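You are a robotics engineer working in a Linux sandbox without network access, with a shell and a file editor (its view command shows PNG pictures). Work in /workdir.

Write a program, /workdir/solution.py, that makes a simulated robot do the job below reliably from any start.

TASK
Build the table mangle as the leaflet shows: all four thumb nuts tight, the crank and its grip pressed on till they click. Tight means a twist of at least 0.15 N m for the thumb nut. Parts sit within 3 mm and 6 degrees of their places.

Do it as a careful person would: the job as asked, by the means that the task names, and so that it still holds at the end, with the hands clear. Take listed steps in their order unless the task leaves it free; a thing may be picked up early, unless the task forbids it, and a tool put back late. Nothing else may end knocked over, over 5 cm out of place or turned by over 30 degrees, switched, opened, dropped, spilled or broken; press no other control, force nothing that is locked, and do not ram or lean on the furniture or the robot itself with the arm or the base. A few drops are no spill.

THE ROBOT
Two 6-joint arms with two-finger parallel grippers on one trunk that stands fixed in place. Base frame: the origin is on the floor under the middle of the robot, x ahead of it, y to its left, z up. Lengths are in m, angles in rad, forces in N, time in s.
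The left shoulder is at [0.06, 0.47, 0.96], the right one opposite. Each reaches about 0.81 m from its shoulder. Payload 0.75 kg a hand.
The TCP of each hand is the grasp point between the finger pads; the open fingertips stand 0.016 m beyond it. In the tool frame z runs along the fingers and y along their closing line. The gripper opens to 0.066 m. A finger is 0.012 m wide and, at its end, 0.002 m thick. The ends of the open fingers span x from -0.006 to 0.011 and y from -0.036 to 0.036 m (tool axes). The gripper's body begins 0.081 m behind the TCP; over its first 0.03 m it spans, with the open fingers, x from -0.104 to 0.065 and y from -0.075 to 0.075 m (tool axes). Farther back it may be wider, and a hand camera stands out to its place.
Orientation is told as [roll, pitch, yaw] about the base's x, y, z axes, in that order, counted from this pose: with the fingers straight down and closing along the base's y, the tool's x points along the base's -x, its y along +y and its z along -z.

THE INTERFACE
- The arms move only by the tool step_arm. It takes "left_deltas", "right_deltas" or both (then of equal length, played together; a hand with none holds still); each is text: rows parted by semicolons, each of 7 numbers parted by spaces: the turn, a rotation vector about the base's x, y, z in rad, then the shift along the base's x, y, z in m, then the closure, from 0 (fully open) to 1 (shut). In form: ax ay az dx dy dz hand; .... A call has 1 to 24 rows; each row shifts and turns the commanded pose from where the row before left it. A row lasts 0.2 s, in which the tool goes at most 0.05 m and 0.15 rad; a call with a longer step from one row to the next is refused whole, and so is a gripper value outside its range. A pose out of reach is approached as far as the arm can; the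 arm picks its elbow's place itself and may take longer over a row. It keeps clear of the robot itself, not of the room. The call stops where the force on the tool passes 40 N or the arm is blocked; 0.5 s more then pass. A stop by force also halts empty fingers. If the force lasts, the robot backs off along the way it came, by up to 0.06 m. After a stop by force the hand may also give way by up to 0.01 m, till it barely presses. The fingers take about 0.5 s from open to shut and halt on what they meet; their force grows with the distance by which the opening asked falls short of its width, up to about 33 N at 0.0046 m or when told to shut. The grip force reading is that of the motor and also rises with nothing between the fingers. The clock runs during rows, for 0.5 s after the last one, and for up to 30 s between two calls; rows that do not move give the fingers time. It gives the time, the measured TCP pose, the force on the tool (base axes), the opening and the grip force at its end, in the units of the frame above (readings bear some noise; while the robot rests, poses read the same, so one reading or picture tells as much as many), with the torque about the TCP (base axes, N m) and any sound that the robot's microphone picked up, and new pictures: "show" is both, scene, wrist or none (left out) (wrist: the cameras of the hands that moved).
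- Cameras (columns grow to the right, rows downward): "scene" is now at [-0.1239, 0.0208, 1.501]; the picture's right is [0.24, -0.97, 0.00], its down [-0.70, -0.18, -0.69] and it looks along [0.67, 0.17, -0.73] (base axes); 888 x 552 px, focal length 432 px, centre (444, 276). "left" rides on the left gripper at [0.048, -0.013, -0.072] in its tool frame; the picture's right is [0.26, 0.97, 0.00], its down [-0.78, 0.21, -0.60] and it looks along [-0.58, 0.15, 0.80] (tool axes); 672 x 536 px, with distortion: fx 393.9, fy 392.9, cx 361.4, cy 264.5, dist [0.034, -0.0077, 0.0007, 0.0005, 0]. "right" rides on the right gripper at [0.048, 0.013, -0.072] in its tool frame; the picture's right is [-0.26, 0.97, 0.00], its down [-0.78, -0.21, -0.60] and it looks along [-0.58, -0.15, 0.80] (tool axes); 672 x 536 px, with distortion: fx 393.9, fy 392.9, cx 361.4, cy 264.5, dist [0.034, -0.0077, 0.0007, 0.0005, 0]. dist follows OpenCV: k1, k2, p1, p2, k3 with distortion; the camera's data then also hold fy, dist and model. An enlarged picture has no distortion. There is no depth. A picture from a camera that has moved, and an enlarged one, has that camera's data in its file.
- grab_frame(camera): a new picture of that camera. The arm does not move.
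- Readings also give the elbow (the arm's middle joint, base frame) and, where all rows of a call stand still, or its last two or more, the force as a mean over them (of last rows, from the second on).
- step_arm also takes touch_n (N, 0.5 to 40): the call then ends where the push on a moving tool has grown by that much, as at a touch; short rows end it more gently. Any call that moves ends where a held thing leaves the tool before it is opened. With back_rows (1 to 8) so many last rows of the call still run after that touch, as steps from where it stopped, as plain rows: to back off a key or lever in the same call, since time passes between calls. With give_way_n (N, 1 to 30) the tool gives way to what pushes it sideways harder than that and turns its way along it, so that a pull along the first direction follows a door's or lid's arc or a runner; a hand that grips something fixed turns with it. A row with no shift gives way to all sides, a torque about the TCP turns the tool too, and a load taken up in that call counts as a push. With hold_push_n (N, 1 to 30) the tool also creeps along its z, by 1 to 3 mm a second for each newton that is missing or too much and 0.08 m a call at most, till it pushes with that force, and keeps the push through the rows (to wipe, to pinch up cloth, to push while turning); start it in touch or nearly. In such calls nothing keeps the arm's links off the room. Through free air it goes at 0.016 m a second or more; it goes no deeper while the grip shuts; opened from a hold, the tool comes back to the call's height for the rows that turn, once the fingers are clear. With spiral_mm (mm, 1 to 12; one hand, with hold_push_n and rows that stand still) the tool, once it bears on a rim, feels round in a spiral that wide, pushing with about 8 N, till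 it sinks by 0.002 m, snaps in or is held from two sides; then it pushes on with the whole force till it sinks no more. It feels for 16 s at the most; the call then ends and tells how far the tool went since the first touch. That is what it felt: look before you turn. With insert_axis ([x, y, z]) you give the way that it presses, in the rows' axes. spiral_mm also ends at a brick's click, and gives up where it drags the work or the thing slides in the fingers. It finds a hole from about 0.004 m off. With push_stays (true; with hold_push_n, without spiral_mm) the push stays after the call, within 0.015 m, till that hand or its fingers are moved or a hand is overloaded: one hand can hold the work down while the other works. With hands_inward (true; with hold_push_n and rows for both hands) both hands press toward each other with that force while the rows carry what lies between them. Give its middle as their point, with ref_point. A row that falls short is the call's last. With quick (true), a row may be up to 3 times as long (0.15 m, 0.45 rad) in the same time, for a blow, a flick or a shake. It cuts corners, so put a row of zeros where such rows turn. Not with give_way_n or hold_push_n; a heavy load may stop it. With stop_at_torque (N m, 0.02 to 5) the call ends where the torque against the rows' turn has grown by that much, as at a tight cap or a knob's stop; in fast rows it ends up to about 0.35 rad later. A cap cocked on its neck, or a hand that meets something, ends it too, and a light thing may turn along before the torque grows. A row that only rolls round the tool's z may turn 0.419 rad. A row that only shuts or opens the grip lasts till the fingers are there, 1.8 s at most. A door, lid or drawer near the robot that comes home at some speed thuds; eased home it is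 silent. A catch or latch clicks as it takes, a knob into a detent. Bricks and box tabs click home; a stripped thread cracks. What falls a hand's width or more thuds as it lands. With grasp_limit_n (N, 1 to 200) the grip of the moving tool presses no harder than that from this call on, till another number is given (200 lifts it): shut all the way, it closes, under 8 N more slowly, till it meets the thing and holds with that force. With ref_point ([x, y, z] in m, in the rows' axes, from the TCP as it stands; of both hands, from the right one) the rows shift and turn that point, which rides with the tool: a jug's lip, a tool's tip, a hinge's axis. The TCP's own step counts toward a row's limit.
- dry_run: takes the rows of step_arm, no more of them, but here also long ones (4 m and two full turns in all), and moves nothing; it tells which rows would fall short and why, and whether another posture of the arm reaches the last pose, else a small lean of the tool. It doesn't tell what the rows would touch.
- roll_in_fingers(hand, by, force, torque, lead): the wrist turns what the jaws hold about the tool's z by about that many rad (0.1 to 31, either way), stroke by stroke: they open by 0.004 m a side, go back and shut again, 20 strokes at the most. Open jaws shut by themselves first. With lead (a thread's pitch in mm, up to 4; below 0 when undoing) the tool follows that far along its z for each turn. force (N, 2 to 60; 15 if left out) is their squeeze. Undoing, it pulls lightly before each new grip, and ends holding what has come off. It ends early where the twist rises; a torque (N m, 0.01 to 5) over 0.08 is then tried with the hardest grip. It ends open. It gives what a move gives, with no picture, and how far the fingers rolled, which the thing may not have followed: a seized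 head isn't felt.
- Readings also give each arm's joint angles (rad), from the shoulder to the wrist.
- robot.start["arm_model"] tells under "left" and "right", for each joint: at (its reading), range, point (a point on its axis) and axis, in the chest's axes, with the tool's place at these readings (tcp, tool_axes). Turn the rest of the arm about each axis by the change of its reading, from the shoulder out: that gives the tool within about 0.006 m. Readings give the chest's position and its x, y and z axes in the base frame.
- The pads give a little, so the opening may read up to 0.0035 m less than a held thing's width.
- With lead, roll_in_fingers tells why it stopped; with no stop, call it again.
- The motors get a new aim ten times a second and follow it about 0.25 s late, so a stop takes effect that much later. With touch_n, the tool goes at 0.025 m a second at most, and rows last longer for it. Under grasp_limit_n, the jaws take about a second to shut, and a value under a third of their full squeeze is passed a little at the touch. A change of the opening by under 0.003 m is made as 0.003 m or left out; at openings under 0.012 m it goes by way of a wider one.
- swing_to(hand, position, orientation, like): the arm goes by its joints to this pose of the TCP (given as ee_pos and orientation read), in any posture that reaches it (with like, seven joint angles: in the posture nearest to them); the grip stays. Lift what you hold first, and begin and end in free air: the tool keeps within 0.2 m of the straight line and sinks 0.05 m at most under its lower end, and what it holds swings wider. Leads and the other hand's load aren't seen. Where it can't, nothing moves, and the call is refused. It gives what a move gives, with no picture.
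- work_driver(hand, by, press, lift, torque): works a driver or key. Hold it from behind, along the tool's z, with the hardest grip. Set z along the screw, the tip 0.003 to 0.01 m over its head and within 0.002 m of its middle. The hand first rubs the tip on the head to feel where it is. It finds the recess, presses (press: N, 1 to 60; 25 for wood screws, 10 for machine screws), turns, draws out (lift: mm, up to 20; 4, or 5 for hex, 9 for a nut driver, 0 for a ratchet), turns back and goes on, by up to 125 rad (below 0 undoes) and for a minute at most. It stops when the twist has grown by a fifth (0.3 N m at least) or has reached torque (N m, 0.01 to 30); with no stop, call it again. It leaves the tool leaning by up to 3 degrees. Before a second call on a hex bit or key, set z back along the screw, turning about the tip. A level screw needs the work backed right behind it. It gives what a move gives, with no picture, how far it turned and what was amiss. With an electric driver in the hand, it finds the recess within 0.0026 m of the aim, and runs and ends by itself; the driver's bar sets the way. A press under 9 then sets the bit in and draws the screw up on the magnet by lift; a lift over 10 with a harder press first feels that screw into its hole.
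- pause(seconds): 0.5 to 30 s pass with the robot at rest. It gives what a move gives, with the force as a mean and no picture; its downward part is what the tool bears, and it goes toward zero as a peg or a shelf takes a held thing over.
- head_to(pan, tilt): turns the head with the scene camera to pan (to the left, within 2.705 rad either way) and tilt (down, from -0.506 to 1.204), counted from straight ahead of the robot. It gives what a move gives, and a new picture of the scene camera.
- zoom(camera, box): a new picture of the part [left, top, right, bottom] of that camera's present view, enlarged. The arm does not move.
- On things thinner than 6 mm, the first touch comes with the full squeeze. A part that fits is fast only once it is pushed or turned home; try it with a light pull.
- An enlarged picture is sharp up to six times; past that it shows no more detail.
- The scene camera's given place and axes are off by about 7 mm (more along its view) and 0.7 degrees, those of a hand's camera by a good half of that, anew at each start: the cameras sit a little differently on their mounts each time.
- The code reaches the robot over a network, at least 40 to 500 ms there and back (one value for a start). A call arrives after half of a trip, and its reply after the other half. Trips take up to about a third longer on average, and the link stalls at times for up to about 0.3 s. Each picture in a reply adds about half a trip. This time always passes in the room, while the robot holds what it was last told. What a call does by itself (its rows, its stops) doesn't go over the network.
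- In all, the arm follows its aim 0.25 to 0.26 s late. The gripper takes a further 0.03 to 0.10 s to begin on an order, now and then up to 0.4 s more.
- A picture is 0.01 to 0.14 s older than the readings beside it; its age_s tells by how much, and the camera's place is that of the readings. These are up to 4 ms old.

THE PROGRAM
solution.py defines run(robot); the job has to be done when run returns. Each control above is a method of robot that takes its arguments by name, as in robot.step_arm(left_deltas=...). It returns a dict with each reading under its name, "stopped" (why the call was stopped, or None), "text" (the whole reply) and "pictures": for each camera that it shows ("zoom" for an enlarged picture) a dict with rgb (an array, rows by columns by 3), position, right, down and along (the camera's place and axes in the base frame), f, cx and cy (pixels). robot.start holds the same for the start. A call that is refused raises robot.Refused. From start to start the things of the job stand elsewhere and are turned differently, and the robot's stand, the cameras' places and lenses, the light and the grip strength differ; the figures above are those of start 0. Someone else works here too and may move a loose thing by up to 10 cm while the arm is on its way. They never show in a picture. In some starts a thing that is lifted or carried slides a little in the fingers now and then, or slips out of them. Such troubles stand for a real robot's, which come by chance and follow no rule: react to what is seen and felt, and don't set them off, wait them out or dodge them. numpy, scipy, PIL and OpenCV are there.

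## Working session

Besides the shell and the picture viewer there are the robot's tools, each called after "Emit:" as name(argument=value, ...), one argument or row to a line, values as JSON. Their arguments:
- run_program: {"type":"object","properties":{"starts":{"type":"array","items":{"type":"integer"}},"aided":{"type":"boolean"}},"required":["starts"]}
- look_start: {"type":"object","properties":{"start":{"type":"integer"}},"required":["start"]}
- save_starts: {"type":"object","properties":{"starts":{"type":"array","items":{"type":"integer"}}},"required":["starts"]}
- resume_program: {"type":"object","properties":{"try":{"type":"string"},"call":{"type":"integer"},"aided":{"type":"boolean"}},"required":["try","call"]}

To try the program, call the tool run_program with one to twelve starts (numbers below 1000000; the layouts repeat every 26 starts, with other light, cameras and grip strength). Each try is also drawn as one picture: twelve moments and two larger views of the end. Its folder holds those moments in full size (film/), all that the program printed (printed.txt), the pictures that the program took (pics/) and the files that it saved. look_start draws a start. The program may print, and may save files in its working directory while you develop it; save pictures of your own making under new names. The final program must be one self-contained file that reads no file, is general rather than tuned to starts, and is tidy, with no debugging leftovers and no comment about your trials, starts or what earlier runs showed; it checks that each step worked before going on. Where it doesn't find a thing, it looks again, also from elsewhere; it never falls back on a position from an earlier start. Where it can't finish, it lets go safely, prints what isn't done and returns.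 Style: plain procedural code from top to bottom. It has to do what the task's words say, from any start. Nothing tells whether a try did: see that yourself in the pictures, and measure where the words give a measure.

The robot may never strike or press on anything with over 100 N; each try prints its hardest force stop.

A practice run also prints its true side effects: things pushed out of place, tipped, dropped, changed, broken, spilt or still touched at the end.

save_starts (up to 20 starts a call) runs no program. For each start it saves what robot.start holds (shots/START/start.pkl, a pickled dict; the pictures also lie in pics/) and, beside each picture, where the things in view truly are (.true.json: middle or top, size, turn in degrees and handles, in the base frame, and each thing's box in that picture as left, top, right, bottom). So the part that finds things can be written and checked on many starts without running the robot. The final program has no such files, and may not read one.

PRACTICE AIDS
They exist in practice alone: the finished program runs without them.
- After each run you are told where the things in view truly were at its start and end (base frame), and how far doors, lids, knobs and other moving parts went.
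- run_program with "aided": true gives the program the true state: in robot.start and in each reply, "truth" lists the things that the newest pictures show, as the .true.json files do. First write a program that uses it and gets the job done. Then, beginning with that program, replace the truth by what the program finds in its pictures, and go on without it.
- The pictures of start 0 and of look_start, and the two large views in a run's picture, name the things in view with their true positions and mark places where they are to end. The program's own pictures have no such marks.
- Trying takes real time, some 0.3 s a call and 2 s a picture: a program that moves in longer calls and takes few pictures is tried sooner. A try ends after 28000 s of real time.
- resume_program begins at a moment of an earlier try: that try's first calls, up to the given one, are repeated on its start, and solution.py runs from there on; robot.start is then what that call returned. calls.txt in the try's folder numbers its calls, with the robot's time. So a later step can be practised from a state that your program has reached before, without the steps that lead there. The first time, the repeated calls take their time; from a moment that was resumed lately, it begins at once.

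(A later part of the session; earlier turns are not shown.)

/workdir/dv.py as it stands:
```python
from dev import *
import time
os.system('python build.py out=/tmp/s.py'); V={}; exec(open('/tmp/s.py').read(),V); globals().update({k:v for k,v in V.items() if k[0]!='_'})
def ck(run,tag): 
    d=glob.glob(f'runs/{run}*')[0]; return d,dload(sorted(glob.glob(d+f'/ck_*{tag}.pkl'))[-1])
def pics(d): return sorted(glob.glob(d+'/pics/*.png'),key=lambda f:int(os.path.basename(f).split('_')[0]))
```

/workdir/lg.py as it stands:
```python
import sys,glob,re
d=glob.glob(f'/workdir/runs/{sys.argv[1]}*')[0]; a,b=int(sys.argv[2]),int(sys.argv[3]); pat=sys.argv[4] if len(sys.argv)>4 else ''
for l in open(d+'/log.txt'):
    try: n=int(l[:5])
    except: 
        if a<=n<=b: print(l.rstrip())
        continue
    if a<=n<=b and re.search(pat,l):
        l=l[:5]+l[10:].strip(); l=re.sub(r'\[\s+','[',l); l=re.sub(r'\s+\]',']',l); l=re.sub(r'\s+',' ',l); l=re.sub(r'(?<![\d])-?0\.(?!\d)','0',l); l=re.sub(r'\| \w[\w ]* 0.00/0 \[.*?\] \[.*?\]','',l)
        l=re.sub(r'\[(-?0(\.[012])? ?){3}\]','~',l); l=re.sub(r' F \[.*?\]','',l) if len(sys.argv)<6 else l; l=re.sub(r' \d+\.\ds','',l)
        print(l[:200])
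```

```bash
cd /workdir; python lg.py 041_start338 131 300 | cut -c1-190 | head -230; cat lk.py ed.py
```

```text
 131 inspect drip pan 0.79 ~ at [-0.2 -0.3 25.3]
 131 seated True [-0.2 -0.3 15.5] [0.1 -0.1 -0.3] seat [-0.1 0 16.2] ~
 131 fit_part = True
 131 === STEP 1 ('frame', -1) real 403 cpu 52
 131 plan frame [5. 255.6 0.1] [0.2 -0.2 0.5] left cost 2.9 n1 w16 z@pick [8. 0 -6.] z@stop [8. 0 -6.] goal
 131 plan frame [5. 330.2 0] ~ left cost 4.5 n1 w16 z@pick [6. 0 -8.] z@stop [6. 0 -8.] goal
 131 PICK
 131 REACH_FOR
 132 fingers 66.0 -> 65.5 0.1
 134 move l 34 by [362.9 -256.1 -163.4] miss [0.2 -0.2 -1.7]
 134 CONFIRM
 135 look l [-0.5 -0.5 -0.1] ~ | frame 0.75/218 [-1.5 -0.1 0] [-0.1 0 0.5]
 135 confirm = True
 136 fingers 30.0 -> 29.6 0.1
 137 move l 5 by [20.8 0.5 -16.9] miss [1.5 0.4 2.3]
 138 look l ~ ~ | frame 0.76/224 [-1.5 -0.1 0] [0 0 0.5]
 142 settle [-2.6 -0.8 -2.8 0 0.1 0.2] -> 0.4 in 4
 143 look l [0.3 0.2 0.1] ~ | frame 0.78/228 [-0.8 -0.1 0] ~
 145 settle [-0.7 -0.7 -0.5 -0.1 0 0.3] -> 0.7 in 2
 146 move l 3 by [11.2 -0.1 -9.9] miss [-0.7 0.5 -0.4]
 147 look l [0.3 0 0.2] [0 0.2 -0.3] | frame 0.78/258 [-0.6 0 -0.1] [0 0 0.3]
 147 reach_for = True
 148 fingers 0.0 -> 15.7 33.0
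 149 move l 8 by [-1.7 -0.6 42.8] miss [-0.8 0 -7.7]
 150 look l [0.2 -0.3 0] ~ | held 0.72/224 [-1.3 -0.2 0.5] [-1.1 -2. -1.2]
 150 pick = True
 150 plan frame [2.4 254.8 37.8] [0 -1.4 3.] left cost 0.5 n1 w16 z@pick [8. 0 -7.] z@stop [7. 0 -7.] goal
 150 FIT_PART
 150 INSERT
 152 move l 25 by [1.2 -350.7 20.1] miss [0.1 -0.5 0.4]
 153 look l [-0.5 -0.1 -0.1] ~ | held 0.71/218 [0.2 0 0.4] [0 0.6 0.1] 
 153 OFFER
 154 move l 3 by [0.3 0.9 -13.1] miss [0.6 1. -3.4]
 155 look l [-0.1 0 0.3] ~ | held 0.71/217 ~ ~ 
 155 LINE_UP
 155 line_up = True
 156 move l 2 by [-0.7 -0.8 -5.9] miss [-2.5 -0.5 -2.2]
 157 look l ~ ~ | held 0.72/216 ~ ~ 
 157 LINE_UP
 162 settle [2.6 0.2 0.7 -0.4 0 0.6] -> 1.9 in 5
 163 look l ~ ~ | held 0.71/217 ~ ~ 
 168 settle [0.3 -1.8 -0.3 -0.2 0 -0.2] -> 1.3 in 5
 169 look l ~ ~ | held 0.72/216 ~ ~ 
 169 line_up = True
 169 offer = True
 169 SLIDE_IN
 170 move l 4 by [1.2 -0.4 -8.4] miss [1.7 -0.7 6.8] C
 172 look l [-0.4 0 -0.1] ~ | held 0.73/216 ~ ~ 
 173 move l 21 by [-2.6 1.7 -2.1] miss [2.1 -0.6 -0.5] C
 173 rub [1.8 0.1 21.2]
 174 move l 4 by [-2.1 0.8 -7.9] miss [2.3 -1.1 6.4] C
 176 look l ~ ~ | held 0.72/216 ~ ~ 
 177 move l 2 by [0 -0.1 3.] miss [2.3 -3.2 9.] C
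 178 look l [-0.3 0 0.1] ~ | held 0.74/216 ~ ~ 
 178 LINE_UP
 180 STOPPED step_arm stopped in row 3 (left hand): the force on the tool passed its limit at 40 N (the readings are from after the stop); the commanded pose is now the measured one
 184 settle [-8.3 7.2 -3. 1.4 1.2 -0.3] -> 1.9 in 6
 185 look l [0.2 0 0.5] ~ | held 0.72/216 ~ ~ 
 187 settle [1.2 -1. 0.3 -0.5 -0.6 0.5] -> 0.7 in 2
 188 look l ~ ~ | held 0.72/216 ~ ~ 
 188 line_up = True
 189 move l 6 by [0.2 0.3 -14.8] miss [0.6 0.6 3.4] C
 190 move l 3 by [-0.6 -0.6 -7.] miss [0.4 0.1 6.3] C
 192 look l ~ ~ | held 0.72/216 ~ ~ 
 193 move l 21 by [-0.4 -0.3 -2.3] miss [0.2 0.2 2.3] C
 193 rub [0.8 -0.3 19.3]
 194 move l 4 by [-0.2 0 -9.] miss [0.4 0 7.7] C
 196 look l ~ ~ | held 0.72/221 [-0.5 0.1 0.2] [0 -0.5 0] 
 196 slide_to 13.0 False [3.1 -0.4 18.8]
 196 slide_in = False
 197 move l 3 by [-0.1 -0.3 13.1] miss [-0.4 1.4 -4.4]
 198 look l ~ ~ | held 0.71/223 ~ ~ 
 198 OFFER
 200 look l ~ ~ | held 0.71/222 ~ ~ 
 200 LINE_UP
 200 line_up = True
 201 move l 2 by [-0.7 -0.5 -8.7] miss [-0.3 1.3 1.9]
 202 look l ~ ~ | held 0.72/222 ~ ~ 
 202 LINE_UP
 207 settle [0.1 -1.3 -0.6 0.1 0.1 -0.5] -> 1.0 in 5
 208 look l ~ ~ | held 0.72/222 ~ ~ 
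 208 line_up = True
 208 offer = True
 208 SLIDE_IN
 209 move l 5 by [0.6 0.9 -11.6] miss [1.8 -0.7 5.8] C
 211 look l ~ ~ | held 0.73/219 ~ ~ 
 212 move l 21 by [-2. 0.5 -2.1] miss [1.7 -1.4 1.5] C
 212 rub [3.3 -2.6 19.4]
 213 move l 3 by [-1.7 1.5 -6.8] miss [1.5 -1.1 6.2] C
 215 look l ~ ~ | held 0.74/222 ~ ~ 
 216 move l 2 by [0 -0.1 3.] miss [0 0.8 -3.3] C
 217 look l ~ ~ | held 0.73/222 ~ ~ 
 217 LINE_UP
 222 settle [-4.6 1.5 0.7 0.6 2.9 0.2] -> 0.9 in 5
 223 look l ~ ~ | held 0.70/222 [-0.2 0 0.4] ~ 
 228 settle [-0.5 0.6 -0.7 0.6 0.1 -0.1] -> 2.2 in 5
 229 look l ~ ~ | held 0.72/222 [-0.3 -0.1 0] [0.1 -0.3 -0.1] 
 234 settle [-1.5 1.9 -0.7 0.7 0.8 0.4] -> 1.2 in 5
 235 look l ~ ~ | held 0.70/223 ~ ~ 
 235 line_up = True
 236 move l 5 by [0.8 0.3 -11.2] miss [-0.1 -1.5 6.8] C
 238 look l ~ ~ | held 0.72/222 ~ ~ 
 239 move l 21 by [-0.3 0.8 -1.8] miss [2.3 -0.7 1.9] C
 239 rub [4.7 -0.9 18.4]
 240 move l 4 by [-2.3 0.9 -7.8] miss [1.4 -1.4 6.8] C
 242 look l ~ ~ | held 0.71/224 ~ ~ 
 242 slide_to 13.0 False [5. -1.7 17.8]
 242 slide_in = False
 243 move l 3 by [-0.1 -0.3 14.1] miss [0.6 -0.1 -1.4]
 244 look l ~ ~ | held 0.69/226 ~ ~ 
 244 insert = False
 244 fit_part = False
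 244 plan frame [6.7 -97.2 47.2] [-0.3 -2. -0.4] left cost 0.6 n1 w16 z@pick [8. 0 -7.] z@stop [7. 0 -7.] goal
 244 FIT_PART
 244 INSERT
 245 move l 2 by [-3. 0.5 15.2] miss [-0.5 0.7 1.4]
 246 look l [-0.3 0 0] ~ | held 0.71/224 ~ ~ 
 246 OFFER
 247 move l 3 by [0.6 -0.4 -14.3] miss [-0.5 0 -4.3]
 248 look l ~ ~ | held 0.71/224 ~ ~ 
 248 LINE_UP
 248 line_up = True
 250 look l ~ ~ | held 0.71/224 ~ ~ 
 250 LINE_UP
 255 settle [-1.1 -0.8 -0.8 0.1 0.3 -0.3] -> 1.0 in 5
 256 look l ~ ~ | held 0.71/223 ~ ~ 
 256 line_up = True
 256 offer = True
 256 SLIDE_IN
 257 move l 4 by [-0.7 1. -8.4] miss [0.4 -2.5 4.7] C
 259 look l ~ ~ | held 0.72/226 ~ ~ 
 260 move l 21 by [-0.1 2.2 -1.9] miss [0.9 -1.5 1.8] C
 260 rub [1.9 -2. 18.2]
 261 move l 3 by [-0.9 1.6 -5.8] miss [0.7 -0.7 4.9] C
 263 look l ~ ~ | held 0.69/239 [-0.4 -0.2 0] [0.2 -0.7 -0.1] 
 264 move l 2 by [0 -0.1 3.] miss [1. -1.3 1.6] C
 265 look l [-0.3 0.3 -0.1] ~ | held 0.67/233 ~ ~ 
 265 LINE_UP
 270 settle [-4.7 2.5 -0.7 0.5 2.7 0.7] -> 1.7 in 5
 271 look l ~ ~ | held 0.67/232 ~ ~ | base 0.58/2 ~ ~
 273 settle [1.3 -0.2 0.6 0.3 0.2 0.5] -> 0.7 in 2
 274 look l ~ ~ | held 0.67/232 ~ ~ 
 274 line_up = True
 275 move l 4 by [0.1 -0.6 -8.9] miss [0.4 -0.2 7.] C
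 277 look l ~ ~ | held 0.67/232 ~ ~ 
 278 move l 21 by [-1.1 0.6 -2.2] miss [1.4 0.7 1.3] C
 278 rub [1.2 0.4 19.9]
 279 move l 4 by [-1.4 -0.5 -9.8] miss [1.2 -0.4 7.] C
 281 look l ~ ~ | held 0.68/231 ~ ~ 
 281 slide_to 13.0 False [2.7 -1. 18.]
 281 slide_in = False
 282 move l 3 by [-0.1 -0.3 13.9] miss [1.2 -0.9 2.]
 283 look l [0.4 0 0] ~ | held 0.67/231 ~ ~ 
 283 OFFER
 285 look l ~ ~ | held 0.67/231 ~ ~ 
 285 LINE_UP
 285 line_up = True
 286 move l 2 by [-0.9 -1.1 -9.2] miss [-2.6 0.6 -2.6]
 287 look l ~ ~ | held 0.67/223 ~ ~ | base 0.70/2 ~ ~
 287 LINE_UP
 292 settle [3.1 -0.5 0.8 -0.1 -0.4 0.2] -> 1.0 in 5
 293 look l [0.1 0 0.3] ~ | held 0.68/231 ~ ~ 
 293 line_up = True
 293 offer = True
 293 SLIDE_IN
 294 move l 4 by [0.5 -0.4 -8.6] miss [0.2 -0.1 4.9] C
 296 look l ~ ~ | held 0.68/231 ~ ~ 
 297 move l 21 by [0.2 -0.4 -2.2] miss [0.4 -1.3 1.9] C
 297 rub [1.1 -1.3 18.1]
 298 move l 3 by [-0.4 1.4 -5.8] miss [2.2 -1.8 7.] C
 300 look l [0.3 0.8 0.1] ~ | held 0.68/233 ~ ~ 
from dv import *
def picmap(d):
    C=[int(l.split()[0]) for l in open(d+'/calls.txt') if 'grab_frame' in l or 'zoom' in l or 'head_to' in l]
    return dict(zip(C,[f for f in pics(d) if not os.path.basename(f).startswith('000_')]))
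def getlook(run,call):
    """cell/hand/focus before the look that ended at this call, and its hand view"""
    d=glob.glob(f'runs/{run}*')[0]; L=sorted(glob.glob(d+'/lk/*.pkl')); N=np.array([int(f[-8:-4]) for f in L]); k=np.nonzero(N<=call)[0][-1]
    s=dload(L[k]); P=picmap(d); hand=s['hand']
    view=dict(view_of(picture(P[N[k]])),pose=tool(hand)@hand['mount'],rides=True); zs=[]
    for n in (N[k]+1,N[k]-1):
        z=P.get(n); zv=None
        if z and 'zoom' in z: zv=view_of(picture(z)); zv['pose']=s['cell']['scene']['fix']@zv['told']
        zs.append(zv)
    return s['cell'],hand,s['focus'],view,zs
def edit(p,*pairs):
    p='/workdir/src/'+p; s=open(p).read()
    for a,b in pairs:
        assert s.count(a)==1,(p,a[:70],s.count(a)); s=s.replace(a,b)
    open(p,'w').write(s)
def between(p,a,b,new):
    p='/workdir/src/'+p; s=open(p).read(); i=s.index(a); j=s.index(b,i+1) if b else len(s)
    open(p,'w').write(s[:i]+new+s[j:])
```

```bash
cd /workdir; cat src/30_vision.py
```

```text
# ---------------------------------------------------------------- pictures

def view_of(picture):
    """A picture without distortion, with its camera's pose."""
    rgb, f, cx, cy = np.ascontiguousarray(picture["rgb"]), picture["f"], picture["cx"], picture["cy"]
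    valid = np.ones(rgb.shape[:2], np.uint8)
    if "dist" in picture:
        lens = np.array([[f, 0, cx], [0, picture["fy"], cy], [0, 0, 1]])
        plain = np.array([[f, 0, cx], [0, f, cy], [0, 0, 1]])
        maps = cv2.initUndistortRectifyMap(lens, np.array(picture["dist"], float), None, plain, rgb.shape[1::-1], cv2.CV_32FC1)
        rgb, valid = cv2.remap(rgb, *maps, cv2.INTER_CUBIC), cv2.remap(valid, *maps, cv2.INTER_NEAREST)
    u, _, vt = np.linalg.svd(np.column_stack([picture["right"], picture["down"], picture["along"]]))
    told = pose(picture["position"], u @ vt)
    valid = cv2.erode(valid, np.ones((7, 7), np.uint8), borderValue=0)
    return {"rgb": rgb, "valid": valid, "f": f, "centre": np.array([cx, cy]) - 0.5, "told": told, "pose": told, "smooth": {}}


def project(view, points):
    local = carry(inverse(view["pose"]), points)
    return view["centre"] + view["f"] * local[..., :2] / np.maximum(local[..., 2:], 0.005), local[..., 2]


def sight_line(view, pixel):
    return unit(view["pose"][:3, :3] @ np.r_[(np.asarray(pixel) - view["centre"]) / view["f"], 1])


def smoothed(view, blur):
    """The picture with its dark tones lifted, blurred by so many pixels."""
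    if blur not in view["smooth"]:
        tones = np.log(np.arange(256, dtype=np.float32) + 45) * 110
        view["smooth"][blur] = cv2.GaussianBlur(tones[view["rgb"]], (0, 0), blur)
    return view["smooth"][blur]


def hidden(view, points, pixels, things):
    """Which points the things hide from the camera."""
    out = np.zeros(len(points), bool)
    if not len(points):
        return out
    low, high = pixels.min(0), pixels.max(0)
    for thing in things:
        model, back = thing["shape"], inverse(thing["pose"])
        middle, distance = project(view, middle_of(thing))
        reach = 2 * view["f"] * model["radius"] / max(distance - model["radius"], 1e-4)
        if not in_view(view, thing) or np.any(middle + reach < low) or np.any(middle - reach > high):
            continue
        eye, local = carry(back, view["pose"][:3, 3]), carry(back, points)
        local = local + unit(eye - local) * 0.25 * MM
        for body in model["solids"]:
            outline, depth = project(view, carry(thing["pose"], body["corners"]))
            near = ~out
            if depth.min() > 0.006:
                near &= np.all((pixels >= outline.min(0)) & (pixels <= outline.max(0)), axis=1)
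            if near.any() and depth.max() > 0:
                normals, offsets = body["planes"][:, :3], body["planes"][:, 3] + 0.04 * MM - thing.get("margin", 0)
                start, end = local[near] @ normals.T + offsets, normals @ eye + offsets
                crossing = start / np.where(np.abs(start - end) < 1e-12, 1e-12, start - end)
                enter = np.where(start > 0, np.where(end < start, crossing, 9), 0).max(axis=1)
                leave = np.where((end > 0) & (start <= 0), crossing, 1).min(axis=1)
                out[near] = (enter < leave) & (end.max() > 0)
    return out


def visible_edges(view, group, others, gap):
    """Points on the edges of a group of things that the view shows, about gap pixels apart.

    Gives the points, their edges' normals in the picture (outward on an outline), whether they lie
    on an outline, and the thing that each belongs to.
    """
    found, height, width = [np.zeros((0, 9))], *view["valid"].shape
    for index, thing in enumerate(group):
        if not in_view(view, thing):
            continue
        model, T = thing["shape"], thing["pose"]
        to_eye = carry(inverse(T), view["pose"][:3, 3]) - model["points"]
        distance = np.linalg.norm(to_eye, axis=1)
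        f1, f2 = (model["n1"] * to_eye).sum(1) / distance, (model["n2"] * to_eye).sum(1) / distance
        outline = (f1 > 0) != (f2 > 0)
        keep = (outline | (np.minimum(f1, f2) > 0.08) & model["sharp"]) & (model["rank"] * gap * distance < model["length"] * view["f"])
        points, along = carry(T, model["points"][keep]), model["along"][keep] @ T[:3, :3].T
        outward = (model["n1"] + model["n2"])[keep] @ T[:3, :3].T
        pixels, depth = project(view, points)
        tangent = project(view, points + along * 1e-4)[0] - pixels
        normals = unit(tangent[:, ::-1] * [1, -1])
        normals *= np.where(((project(view, points + outward * 1e-4)[0] - pixels) * normals).sum(1) < 0, -1, 1)[:, None]
        column, row = np.clip(np.round(pixels), 0, [width - 1, height - 1]).astype(int).T
        good = (depth > 0.02) & (view["valid"][row, column] > 0) & (np.linalg.norm(tangent, axis=1) * depth > 0.25e-4 * view["f"])
        found.append(np.c_[points, normals, outline[keep], np.full(len(points), index), pixels][good])
    found = np.vstack(found)
    found = found[~hidden(view, found[:, :3], found[:, 7:], list(group) + list(others))]
    return found[:, :3], found[:, 3:5], found[:, 5] > 0, found[:, 6].astype(int)


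def edge_candidates(view, pixels, normals, reach):
    """For each pixel the strongest edges across its normal: their offsets and strengths (0 to 1)."""
    blur = 0.7 if reach < 8 else 1.2 if reach < 20 else 2.0
    stride = 0.5 if reach < 8 else 1.0
    offsets = np.arange(-reach - 1, reach + 1.01, stride)
    line = pixels[:, None] + offsets[None, :, None] * normals[:, None]
    image, tangents = smoothed(view, blur), normals[:, None, ::-1] * [1, -1]
    slopes = [np.gradient(cv2.remap(image, (line + side * blur * tangents).astype(np.float32), None, cv2.INTER_CUBIC,
                                    borderMode=cv2.BORDER_REPLICATE), stride, axis=1) for side in (-2.0, 0.0, 2.0)]
    slope = np.linalg.norm(sum(slopes) / 3, axis=2) - 0.25 * np.linalg.norm(slopes[0] - slopes[2], axis=2)
    left, middle, right = slope[:, :-2], slope[:, 1:-1], slope[:, 2:]
    peaks = np.where((middle > left) & (middle >= right), np.maximum(middle - 0.6, 0), 0)
    best = np.argsort(-peaks, axis=1)[:, :5]
    left, middle, right, peaks = (np.take_along_axis(a, best, 1) for a in (left, middle, right, peaks))
    exact = 0.5 * (left - right) / np.minimum(left - 2 * middle + right, -1e-6)
    return offsets[1:-1][best] + stride * np.clip(exact, -0.5, 0.5), peaks / (peaks + 4.0 / blur)


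def edge_slopes(view, points, normals, pivot):
    """How far a step about the pivot moves the points across their edges, in pixels."""
    R = view["pose"][:3, :3]
    local = (points - view["pose"][:3, 3]) @ R
    across = np.c_[normals, -(normals * local[:, :2]).sum(1) / local[:, 2]] * view["f"] / local[:, 2:] @ R.T
    return np.c_[across, np.cross(points - pivot, across)]


def in_view(view, thing):
    local, radius = carry(inverse(view["pose"]), middle_of(thing)), thing["shape"]["radius"]
    low, high = -view["centre"] / view["f"], (view["valid"].shape[::-1] - view["centre"]) / view["f"]
    return bool(np.all(local[:2] - low * local[2] > -radius * np.hypot(1, low)) and np.all(high * local[2] - local[:2] > -radius * np.hypot(1, high)))


def match(views, things, others=(), rig=None, reaches=(10, 4), steps=None, gap=5.0):
    """Moves things till their edges lie on those in the pictures, each as far as its "cov" allows.

    The rig, a hand or the head, may move as well and takes along the views and things that ride on
    it. steps[0] is the rig's step about its pivot and steps[1:] are those of the things about their
    middles. Each thing gets a score, the share of its edge points that found an edge.
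    """
    rig = rig or {"pivot": np.zeros(3)}
    steps = np.zeros((len(things) + 1, 6)) if steps is None else steps.copy()
    pivots = [rig["pivot"]] + [middle_of(thing) for thing in things]
    free = [k for k, item in enumerate([rig] + things) if "cov" in item]
    weight = block_diag(*[np.linalg.inv(([rig] + things)[k]["cov"]) for k in free])
    riding = np.array([thing.get("rides", False) for thing in things], int)
    seen, hits, owners = 0 * weight, np.zeros(0), np.zeros(0, int)
    for reach in tuple(reaches) + (None,):
        lift = nudge(steps[0], pivots[0])
        here = [ridden(dict(thing, pose=nudge(step, pivot) @ thing["pose"]), lift) for thing, step, pivot in zip(things, steps[1:], pivots[1:])]
        shifted = [ridden(view, lift) for view in views]
        if reach is None:
            break
        data = []
        for view in shifted:
            screens = [ridden(thing, lift) for thing in list(others) + view.get("screens", [])]
            points, normals, _, owner = visible_edges(view, here, screens, gap if reach < 8 else 1.5 * gap)
            if len(points):
                slopes = np.zeros((len(points), len(steps), 6))
                slopes[:, 0] = edge_slopes(view, points, normals, pivots[0] + steps[0, :3]) * (riding[owner] - view.get("rides", 0))[:, None]
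                slopes[np.arange(len(points)), owner + 1] = edge_slopes(view, points, normals, np.array([middle_of(t) for t in here])[owner])
                data.append((slopes[:, free].reshape(len(points), -1), owner, *edge_candidates(view, project(view, points)[0], normals, reach)))
        if not data:
            continue
        slopes, owners, offsets, strengths = (np.concatenate(part) for part in zip(*data))
        step = np.zeros(len(weight))
        for width in np.geomspace(reach / 2, max(0.7, reach / 7), 7):
            share = strengths * np.exp(-0.5 * ((offsets - (slopes @ step)[:, None]) / width) ** 2)
            total = share.sum(1) + 1e-9
            trust = total / (total + 0.2) * np.minimum(total, 1) / (2 * width) ** 2
            seen = slopes.T @ (slopes * trust[:, None])
            step = np.linalg.solve(seen + weight, slopes.T @ (trust * (share * offsets).sum(1) / total) - weight @ steps[free].ravel())
        steps[free] += step.reshape(-1, 6)
        hits = (strengths * np.exp(-0.5 * (offsets - (slopes @ step)[:, None]) ** 2)).max(axis=1)
    covs = np.linalg.inv(seen + weight)
    covs = {k: covs[6 * n:6 * n + 6, 6 * n:6 * n + 6] for n, k in enumerate(free)}
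    counts = np.bincount(owners, minlength=len(things))
    scores = np.bincount(owners, hits, len(things)) / np.maximum(counts, 1)
    return {"steps": steps, "things": here, "views": shifted, "covs": covs, "scores": scores, "counts": counts, "lift": lift,
            "score": hits.sum() / (len(hits) + 5), "strain": float(steps[free].ravel() @ weight @ steps[free].ravel())}


def merit(fit):
    return fit["score"] - 0.002 * fit["strain"]


def ridden(item, lift):
    return dict(item, pose=lift @ item["pose"]) if item.get("rides") else item


def edge_fields(image, blur=1.0):
    """How strongly each pixel lies on an edge, as the cosine and sine of twice the edge's angle."""
    gx, gy = cv2.Sobel(image, -1, 1, 0) / 8, cv2.Sobel(image, -1, 0, 1) / 8
    xx, xy, yy = (gx * gx).sum(2), (gx * gy).sum(2), (gy * gy).sum(2)
    power = np.sqrt(xx + yy) + 1e-6
    return [cv2.GaussianBlur(a / power / (power + 6), (0, 0), blur) for a in (xx - yy, 2 * xy)]


def fields_of(view, scale):
    if ("fields", scale) not in view["smooth"]:
        view["smooth"]["fields", scale] = edge_fields(smoothed(view, 0.7 if scale == 1 else 0.6 * scale)[::scale, ::scale])
    return view["smooth"]["fields", scale]


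def best_shifts(view, group, others, reach, count):
    """The shifts in the picture, of up to reach pixels, at which the group's edges meet most edges."""
    scale = max(1, int(round(reach / 20)))
    points, normals, _, _ = visible_edges(view, group, others, 3.0 * scale)
    if len(points) < 8:
        return []
    half = int(reach / scale) + 1
    fields = [np.pad(field, (half, half + 1)) for field in fields_of(view, scale)]
    total = np.zeros((2 * half + 1,) * 2, np.float32)
    for (u, v), (nx, ny) in zip(np.round(project(view, points)[0] / scale).astype(int), normals):
        window = np.s_[v:v + 2 * half + 1, u:u + 2 * half + 1]
        total += (nx * nx - ny * ny) * fields[0][window] + 2 * nx * ny * fields[1][window]
    rows, columns = np.nonzero(total == cv2.dilate(total, np.ones((5, 5), np.uint8)))
    order = np.argsort(-total[rows, columns])[:count]
    return [(total[rows[k], columns[k]] / len(points), (np.array([columns[k], rows[k]]) - half) * scale) for k in order]


def search(view, things, others=(), rig=None, count=3):
    """Like match, from several starts. What may be far off is the rig or, with none, the one thing."""
    points = visible_edges(view, things, others, 8.0)[0]
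    if len(points) < 4:
        return match([view], things, others, rig, (4,))
    cov, pivot, row, sign = (rig["cov"], rig["pivot"], 0, -1) if rig else (things[0]["cov"], middle_of(things[0]), 1, 1)
    slopes = np.stack([sign * edge_slopes(view, points, np.tile(axis, (len(points), 1)), pivot) for axis in np.eye(2)], axis=1)
    common = slopes.mean(0)
    gain = cov @ common.T @ np.linalg.inv(common @ cov @ common.T + np.eye(2))
    reach = min(3 * np.sqrt(np.linalg.eigvalsh(common @ cov @ common.T)[-1]), 160)
    rest = np.linalg.cholesky(cov - gain @ common @ cov + 1e-12 * np.eye(6))
    _, sizes, modes = np.linalg.svd(slopes.reshape(-1, 6) @ rest / np.sqrt(len(points)), full_matrices=False)
    starts = []
    for share in (0, -1, 1, -2, 2)[:1 if sizes[0] < 3 else 3 if sizes[0] < 6 else 5] if reach > 6 else ():
        steps = np.zeros((len(things) + 1, 6))
        steps[row] = share * rest @ modes[0]
        bent = match([view], things, others, rig, (), steps)
        for value, shift in best_shifts(bent["views"][0], bent["things"], [ridden(t, bent["lift"]) for t in others], reach, count):
            start = steps.copy()
            start[row] += gain @ shift
            starts.append((value, start))
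    starts.sort(key=lambda start: -start[0])
    starts = [start for value, start in starts[:count] if value > 0.75 * starts[0][0]] or [None]
    reaches = (int(np.clip(2.5 * sizes[0], 8, 30)), 8, 4)[int(sizes[0] < 4):]
    return max((match([view], things, others, rig, reaches, start) for start in starts), key=merit)


def wood_of(view, things):
    """Where the picture shows the board's wood, where it ought to, and where that can be told: on the table and on the green things."""
    board, table = (silhouette(view, [thing for thing in things if thing["name"] == name]) for name in ("board", "table"))
    green = [thing for thing in things if thing["name"] in ("base", "frame", "top bar") and not thing.get("rides")]
    rest = [thing for thing in without(things, *green) if thing["name"] not in ("board", "table")]
    zone = table * view["valid"] > cv2.dilate(silhouette(view, rest), np.ones((5, 5), np.uint8))
    due, tones = board > silhouette(view, green), smoothed(view, 0.7)
    if min((zone & due).sum(), (zone & ~due).sum()) < 500:
        return due, due, zone & False
    red = tones[..., 0] - tones[..., 1]
    return red > 0.6 * np.median(red[zone & due]) + 0.4 * np.median(red[zone & ~due]), due, zone


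def sampled(image, pixels):
    column, row = np.moveaxis(np.clip(np.round(pixels), 0, np.array(image.shape[1::-1]) - 1).astype(int), -1, 0)
    return image[row, column]


def scatter(view, things, others, rig=None, count=4):
    """Matches from the best of many random steps within the "cov" of the rig or, with none, of the one thing. The wood's border guides a rig too."""
    cov, pivot, row, sign = (rig["cov"], rig["pivot"], 0, -1) if rig else (things[0]["cov"], middle_of(things[0]), 1, 1)
    rng, root = np.random.default_rng(0), np.linalg.cholesky(cov + 1e-12 * np.eye(6))
    points, normals = visible_edges(view, things, others, 9.0)[:2]
    points, normals = points[::1 + len(points) // 300], normals[::1 + len(points) // 300]
    (nx, ny), (shown, due, zone) = normals.T, wood_of(view, things + others)
    to_wood = 8.0 * zone.any() * sum(side * sampled(due, project(view, points)[0] + 2 * side * normals) for side in BOTH)
    weights = np.column_stack([nx * nx - ny * ny, 2 * nx * ny, ny * to_wood, nx * to_wood]).ravel()
    steps = rng.standard_normal((1, 2400, 6)) * rng.choice([0.4, 0.8, 1.3], (1, 2400, 1)) @ root.T
    for scale, keep in ((4, 24), (2, 1)):
        fields = np.dstack([*fields_of(view, scale), *np.gradient(cv2.GaussianBlur(shown.astype(np.float32), (0, 0), 0.8 * scale)[::scale, ::scale])])
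        swung = np.cross(steps[..., None, 3:], points - pivot)
        pixels = project(view, points + sign * (steps[..., None, :3] + swung) + np.cross(steps[..., None, 3:], swung) / 2)[0]
        values = sampled(fields, pixels / scale).reshape(*steps.shape[:2], -1) @ weights
        order = np.argsort(-values, axis=1)[:, :keep]
        best, values = np.take_along_axis(steps, order[..., None], 1).reshape(-1, 6), np.take_along_axis(values, order, 1).ravel()
        steps = best[:, None] + 0.12 * rng.standard_normal((len(best), 60, 6)) @ root.T
    starts, lever = [np.zeros(6)], np.repeat([1, 0.1 if rig else things[0]["shape"]["radius"]], 3)
    for step in best[np.argsort(-values)]:
        if len(starts) <= count and all(norm((step - start) * lever) > 2 * MM for start in starts):
            starts.append(step)
    return [match([view], things, others, rig, (7, 4) if rig else (10, 6, 4), np.outer(np.eye(len(things) + 1)[row], start)) for start in starts]


def silhouette(view, things):
    """The pixels that the things cover. Edges that pass behind the camera are cut off before it."""
    mask, near = np.zeros(view["valid"].shape, np.uint8), 0.01
    for thing in things:
        for body in thing["shape"]["solids"] if in_view(view, thing) else ():
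            corners, ends = carry(thing["pose"], body["corners"]), carry(thing["pose"], body["edges"][:, :2])
            depth = project(view, ends)[1] - near
            cut = depth[:, 0] * depth[:, 1] < 0
            (a, b), (p, q) = ends[cut].transpose(1, 0, 2), depth[cut].T
            points = np.vstack([corners[project(view, corners)[1] > near], a + (b - a) * (p / (p - q))[:, None]])
            if len(points):
                cv2.fillConvexPoly(mask, cv2.convexHull(np.round(project(view, points)[0] * 8).astype(np.int32)), 1, shift=3)
    return mask
```

```bash
cd /workdir; grep -n -B4 -A5 "STOPPED" runs/041_start338/log.txt | cut -c1-170 | head -120; grep -n "=== STEP\|fit_part =\|SET_ASIDE\|insert =" runs/041_start338/log.txt | cut -c1-120
```

```text
202- 176  315      look l 0.3s [-0.2 -0.   0. ] [ 0. -0. -0.] | held 0.72/216 [ 0.  0. -0.] [ 0.  0. -0.] | base 0.00/0 [ 0. -0. -0.] [0. 0. 0.]
203- 177  317      move l 2 by [-0.  -0.1  3. ] miss [ 2.3 -3.2  9. ] F [9.4, -10.8, 0.1] C
204- 178  317      look l 0.3s [-0.3 -0.   0.1] [-0.  0.  0.] | held 0.74/216 [-0.2  0.   0.2] [-0.  0. -0.] | base 0.00/0 [ 0. -0. -0.] [0. 0. 0.]
205- 178  317      LINE_UP
206: 180  320         STOPPED step_arm stopped in row 3 (left hand): the force on the tool passed its limit at 40 N (the readings are from after the stop); the commanded 
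207- 184  326       settle [-8.3  7.2 -3.   1.4  1.2 -0.3] -> 1.9 in 6
208- 185  326       look l 0.3s [ 0.2 -0.   0.5] [ 0.  -0.1 -0. ] | held 0.72/216 [ 0.1  0.  -0.1] [0.  0.1 0. ] | base 0.00/0 [ 0. -0. -0.] [0. 0. 0.]
209- 187  329       settle [ 1.2 -1.   0.3 -0.5 -0.6  0.5] -> 0.7 in 2
210- 188  329       look l 0.3s [-0.1 -0.  -0.1] [ 0.  0. -0.] | held 0.72/216 [ 0.  0. -0.] [-0.  0.  0.] | base 0.00/0 [ 0. -0. -0.] [0. 0. 0.]
211- 188  329      line_up = True
--
447- 436  693   insert = False
448- 436  693  fit_part = False
449- 436  693  SET_ASIDE
450- 436  693   PUT_DOWN
451: 437  696     STOPPED step_arm stopped in row 6 (left hand): the force on the tool passed its limit at 40 N (the readings are from after the stop); the commanded pose
452- 438  697    move l 18 by [ -1.5 -57.5   0.3] miss [ 1.3 55.9  5.3] F [-1.7, 3.8, -0.9] 
453- 438  697   PUT_DOWN
454- 439  700    move l 9 by [-12.4 -64.1 -10.3] miss [1.1 1.3 4.4] F [-10.1, 10.9, -7.2] 
455- 440  700    look l 0.2s [ 0.  -0.1 -0.2] [ 0.  -0.1 -0. ] | held 0.76/224 [-0.3  0.   0. ] [ 0.  -0.3 -0.1]
456- 441  703    move l 6 by [ -1.1  -0.4 -40.9] miss [-1.6 -0.8  0.1] F [-2.3, 2.6, -7.0] 
--
498- 472  780    look l 0.4s [-0.1 -0.2  0.2] [-0.   0.1  0. ]  | frame 0.74/254 [ 0.3 -0.2 -0.1] [-0.   0.  -0.2]
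499- 477  788    settle [ 1.1 -0.7 -0.6 -0.  -0.1 -0.1] -> 0.5 in 5
500- 477  788   reach_for = True
501- 478  789   fingers 0.0 -> 15.7 33.1
502: 480  793     STOPPED step_arm stopped in row 2 (left hand): the force on the tool passed its limit at 40 N (the readings are from after the stop); the commanded pose
503- 481  794    move l 3 by [ 3.  -3.8 36.6] miss [ -4.2   5.5 -38.1] F [3.8, -5.1, 0.6] 
504- 481  794   move l 8 by [-0.6 -1.  44.8] miss [ -4.2   5.5 -38.1] F [3.8, -5.1, 0.6] 
505- 482  794   look l 0.4s [ 0.6 -0.1  0.6] [-0.1 -0.2 -0.1] | held 0.74/216 [ 1.4 -0.  -1.1] [-1.   0.3 -1.2]
506- 482  794  pick = True
507- 482  794  plan frame [ -20.5 -165.6    5.7] [  1.6   3.8 -29.1] 0.0s left cost 0.6 n1 w16 z@pick [ 6. -4. -7.] z@stop [ 8. -0. -6.] goal
508- 482  794  FIT_PART
509- 482  794   INSERT
510: 483  796     STOPPED step_arm stopped in row 3 (left hand): the force on the tool passed its limit at 40 N (the readings are from after the stop); the commanded pose
511- 484  797    move l 9 by [ 8.7 63.5 52. ] miss [ -8.8 -55.2 -54.5] F [-3.6, 3.7, -0.5] 
512- 484  797   insert = False
513- 484  797  fit_part = False
514- 484  797  plan frame [ -22. -155.    3.] [  1.9   4.9 -25.5] 0.0s left cost 0.6 n1 w16 z@pick [ 6. -3. -7.] z@stop [ 8. -0. -6.] goal
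515- 484  797  FIT_PART
516- 484  797   INSERT
517: 485  798     STOPPED step_arm stopped in row 4 (left hand): the force on the tool passed its limit at 40 N (the readings are from after the stop); the commanded pose
518- 486  799    move l 8 by [ 8.9 55.2 54.5] miss [ -7.5 -36.9 -54. ] F [8.0, -10.7, 0.3] 
519- 486  799   insert = False
520- 486  799  fit_part = False
521- 486  799  plan frame [ -20.9 -132.6    3.7] [  2.2   5.9 -16.6] 0.0s left cost 0.6 n1 w16 z@pick [ 7. -2. -7.] z@stop [ 8. -0. -6.] goal
522- 486  799  FIT_PART
523- 486  799   INSERT
524: 487  800     STOPPED step_arm stopped in row 3 (left hand): the force on the tool passed its limit at 40 N (the readings are from after the stop); the commanded pose
525- 488  801    move l 7 by [ 7.6 36.9 54. ] miss [ -9.3 -31.4 -54.5] F [1.4, -3.7, 1.6] 
526- 488  801   insert = False
527- 488  801  fit_part = False
528- 488  801  SET_ASIDE
529- 488  801   PUT_DOWN
53:  24   84  === STEP 0 ('drip pan', 0) real 155 cpu 34
145: 121  224   insert = True
153: 131  242  fit_part = True
154: 131  242  === STEP 1 ('frame', -1) real 403 cpu 52
261: 244  413   insert = False
262: 244  413  fit_part = False
342: 325  530   insert = False
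343: 325  530  fit_part = False
447: 436  693   insert = False
448: 436  693  fit_part = False
449: 436  693  SET_ASIDE
512: 484  797   insert = False
513: 484  797  fit_part = False
519: 486  799   insert = False
520: 486  799  fit_part = False
526: 488  801   insert = False
527: 488  801  fit_part = False
528: 488  801  SET_ASIDE
```

```bash
cd /workdir; python lg.py 041_start328 1145 1420 "found|STUDY|SEARCH|plan|PICK|pick|SURVEY|confirm" | cut -c1-170 | head -90
```

```text
1145 plan crank [99.7 -334.6 0.7] [-67.7 -64.6 -71.4] right cost 7.1 n1 w22 z@pick [3. -2. -9.] z@stop [8. 3. -5.] goal
1145 STUDY
1155 SEARCH_BENCH
1159 SURVEY
1166 found crank [-146. -355.5 28.5] [-37.6 -1.6 -0.8] r0.27 lean
1166 STUDY
1173 found crank [61.8 -365.3 21.] [-37.9 -32.5 81.4] r0.27 lean
1173 STUDY
1203 found crank [-212.6 158.7 35.5] [-33. -105.1 -117.] r0.38 lean
1203 STUDY
1236 SEARCH_BENCH
1240 SURVEY
1240 found crank [99.6 -333.9 1.] [-66.8 -65.6 -72.] r0.29
1240 STUDY
1276 found crank [-218.5 160.3 24.5] [-33.1 -111.1 -97.3] r0.42 lean
1276 STUDY
1309 SEARCH_BENCH
1313 SURVEY
1313 found crank [99.6 -333.9 1.] [-66.6 -65.8 -71.8] r0.29
1313 STUDY
1326 found crank [-202.5 -54.5 52.9] [-12.2 84.1 101.6] r0.32 lean
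1326 STUDY
1334 found crank [103.8 228.4 1.] [98.2 37.9 -106.] r0.26
1334 STUDY
1363 found crank [-234.8 158.9 8.5] [-93.4 36.4 41.5] r0.39 lean
1363 STUDY
1396 SEARCH_BENCH
1401 SURVEY
1401 found crank [99.6 -333.8 1.] [-66.8 -65.7 -72.] r0.29
1401 STUDY
1408 found crank [97.7 -332.4 9.] [-73.6 -61.2 -78.9] r0.25
1408 plan crank [97.7 -332.4 9.] [-73.6 -61.2 -78.9] right cost 4.8 n1 w22 z@pick [6. -4. -7.] z@stop [2. 6. -7.] goal
1408 PICK
1412 confirm = True
```

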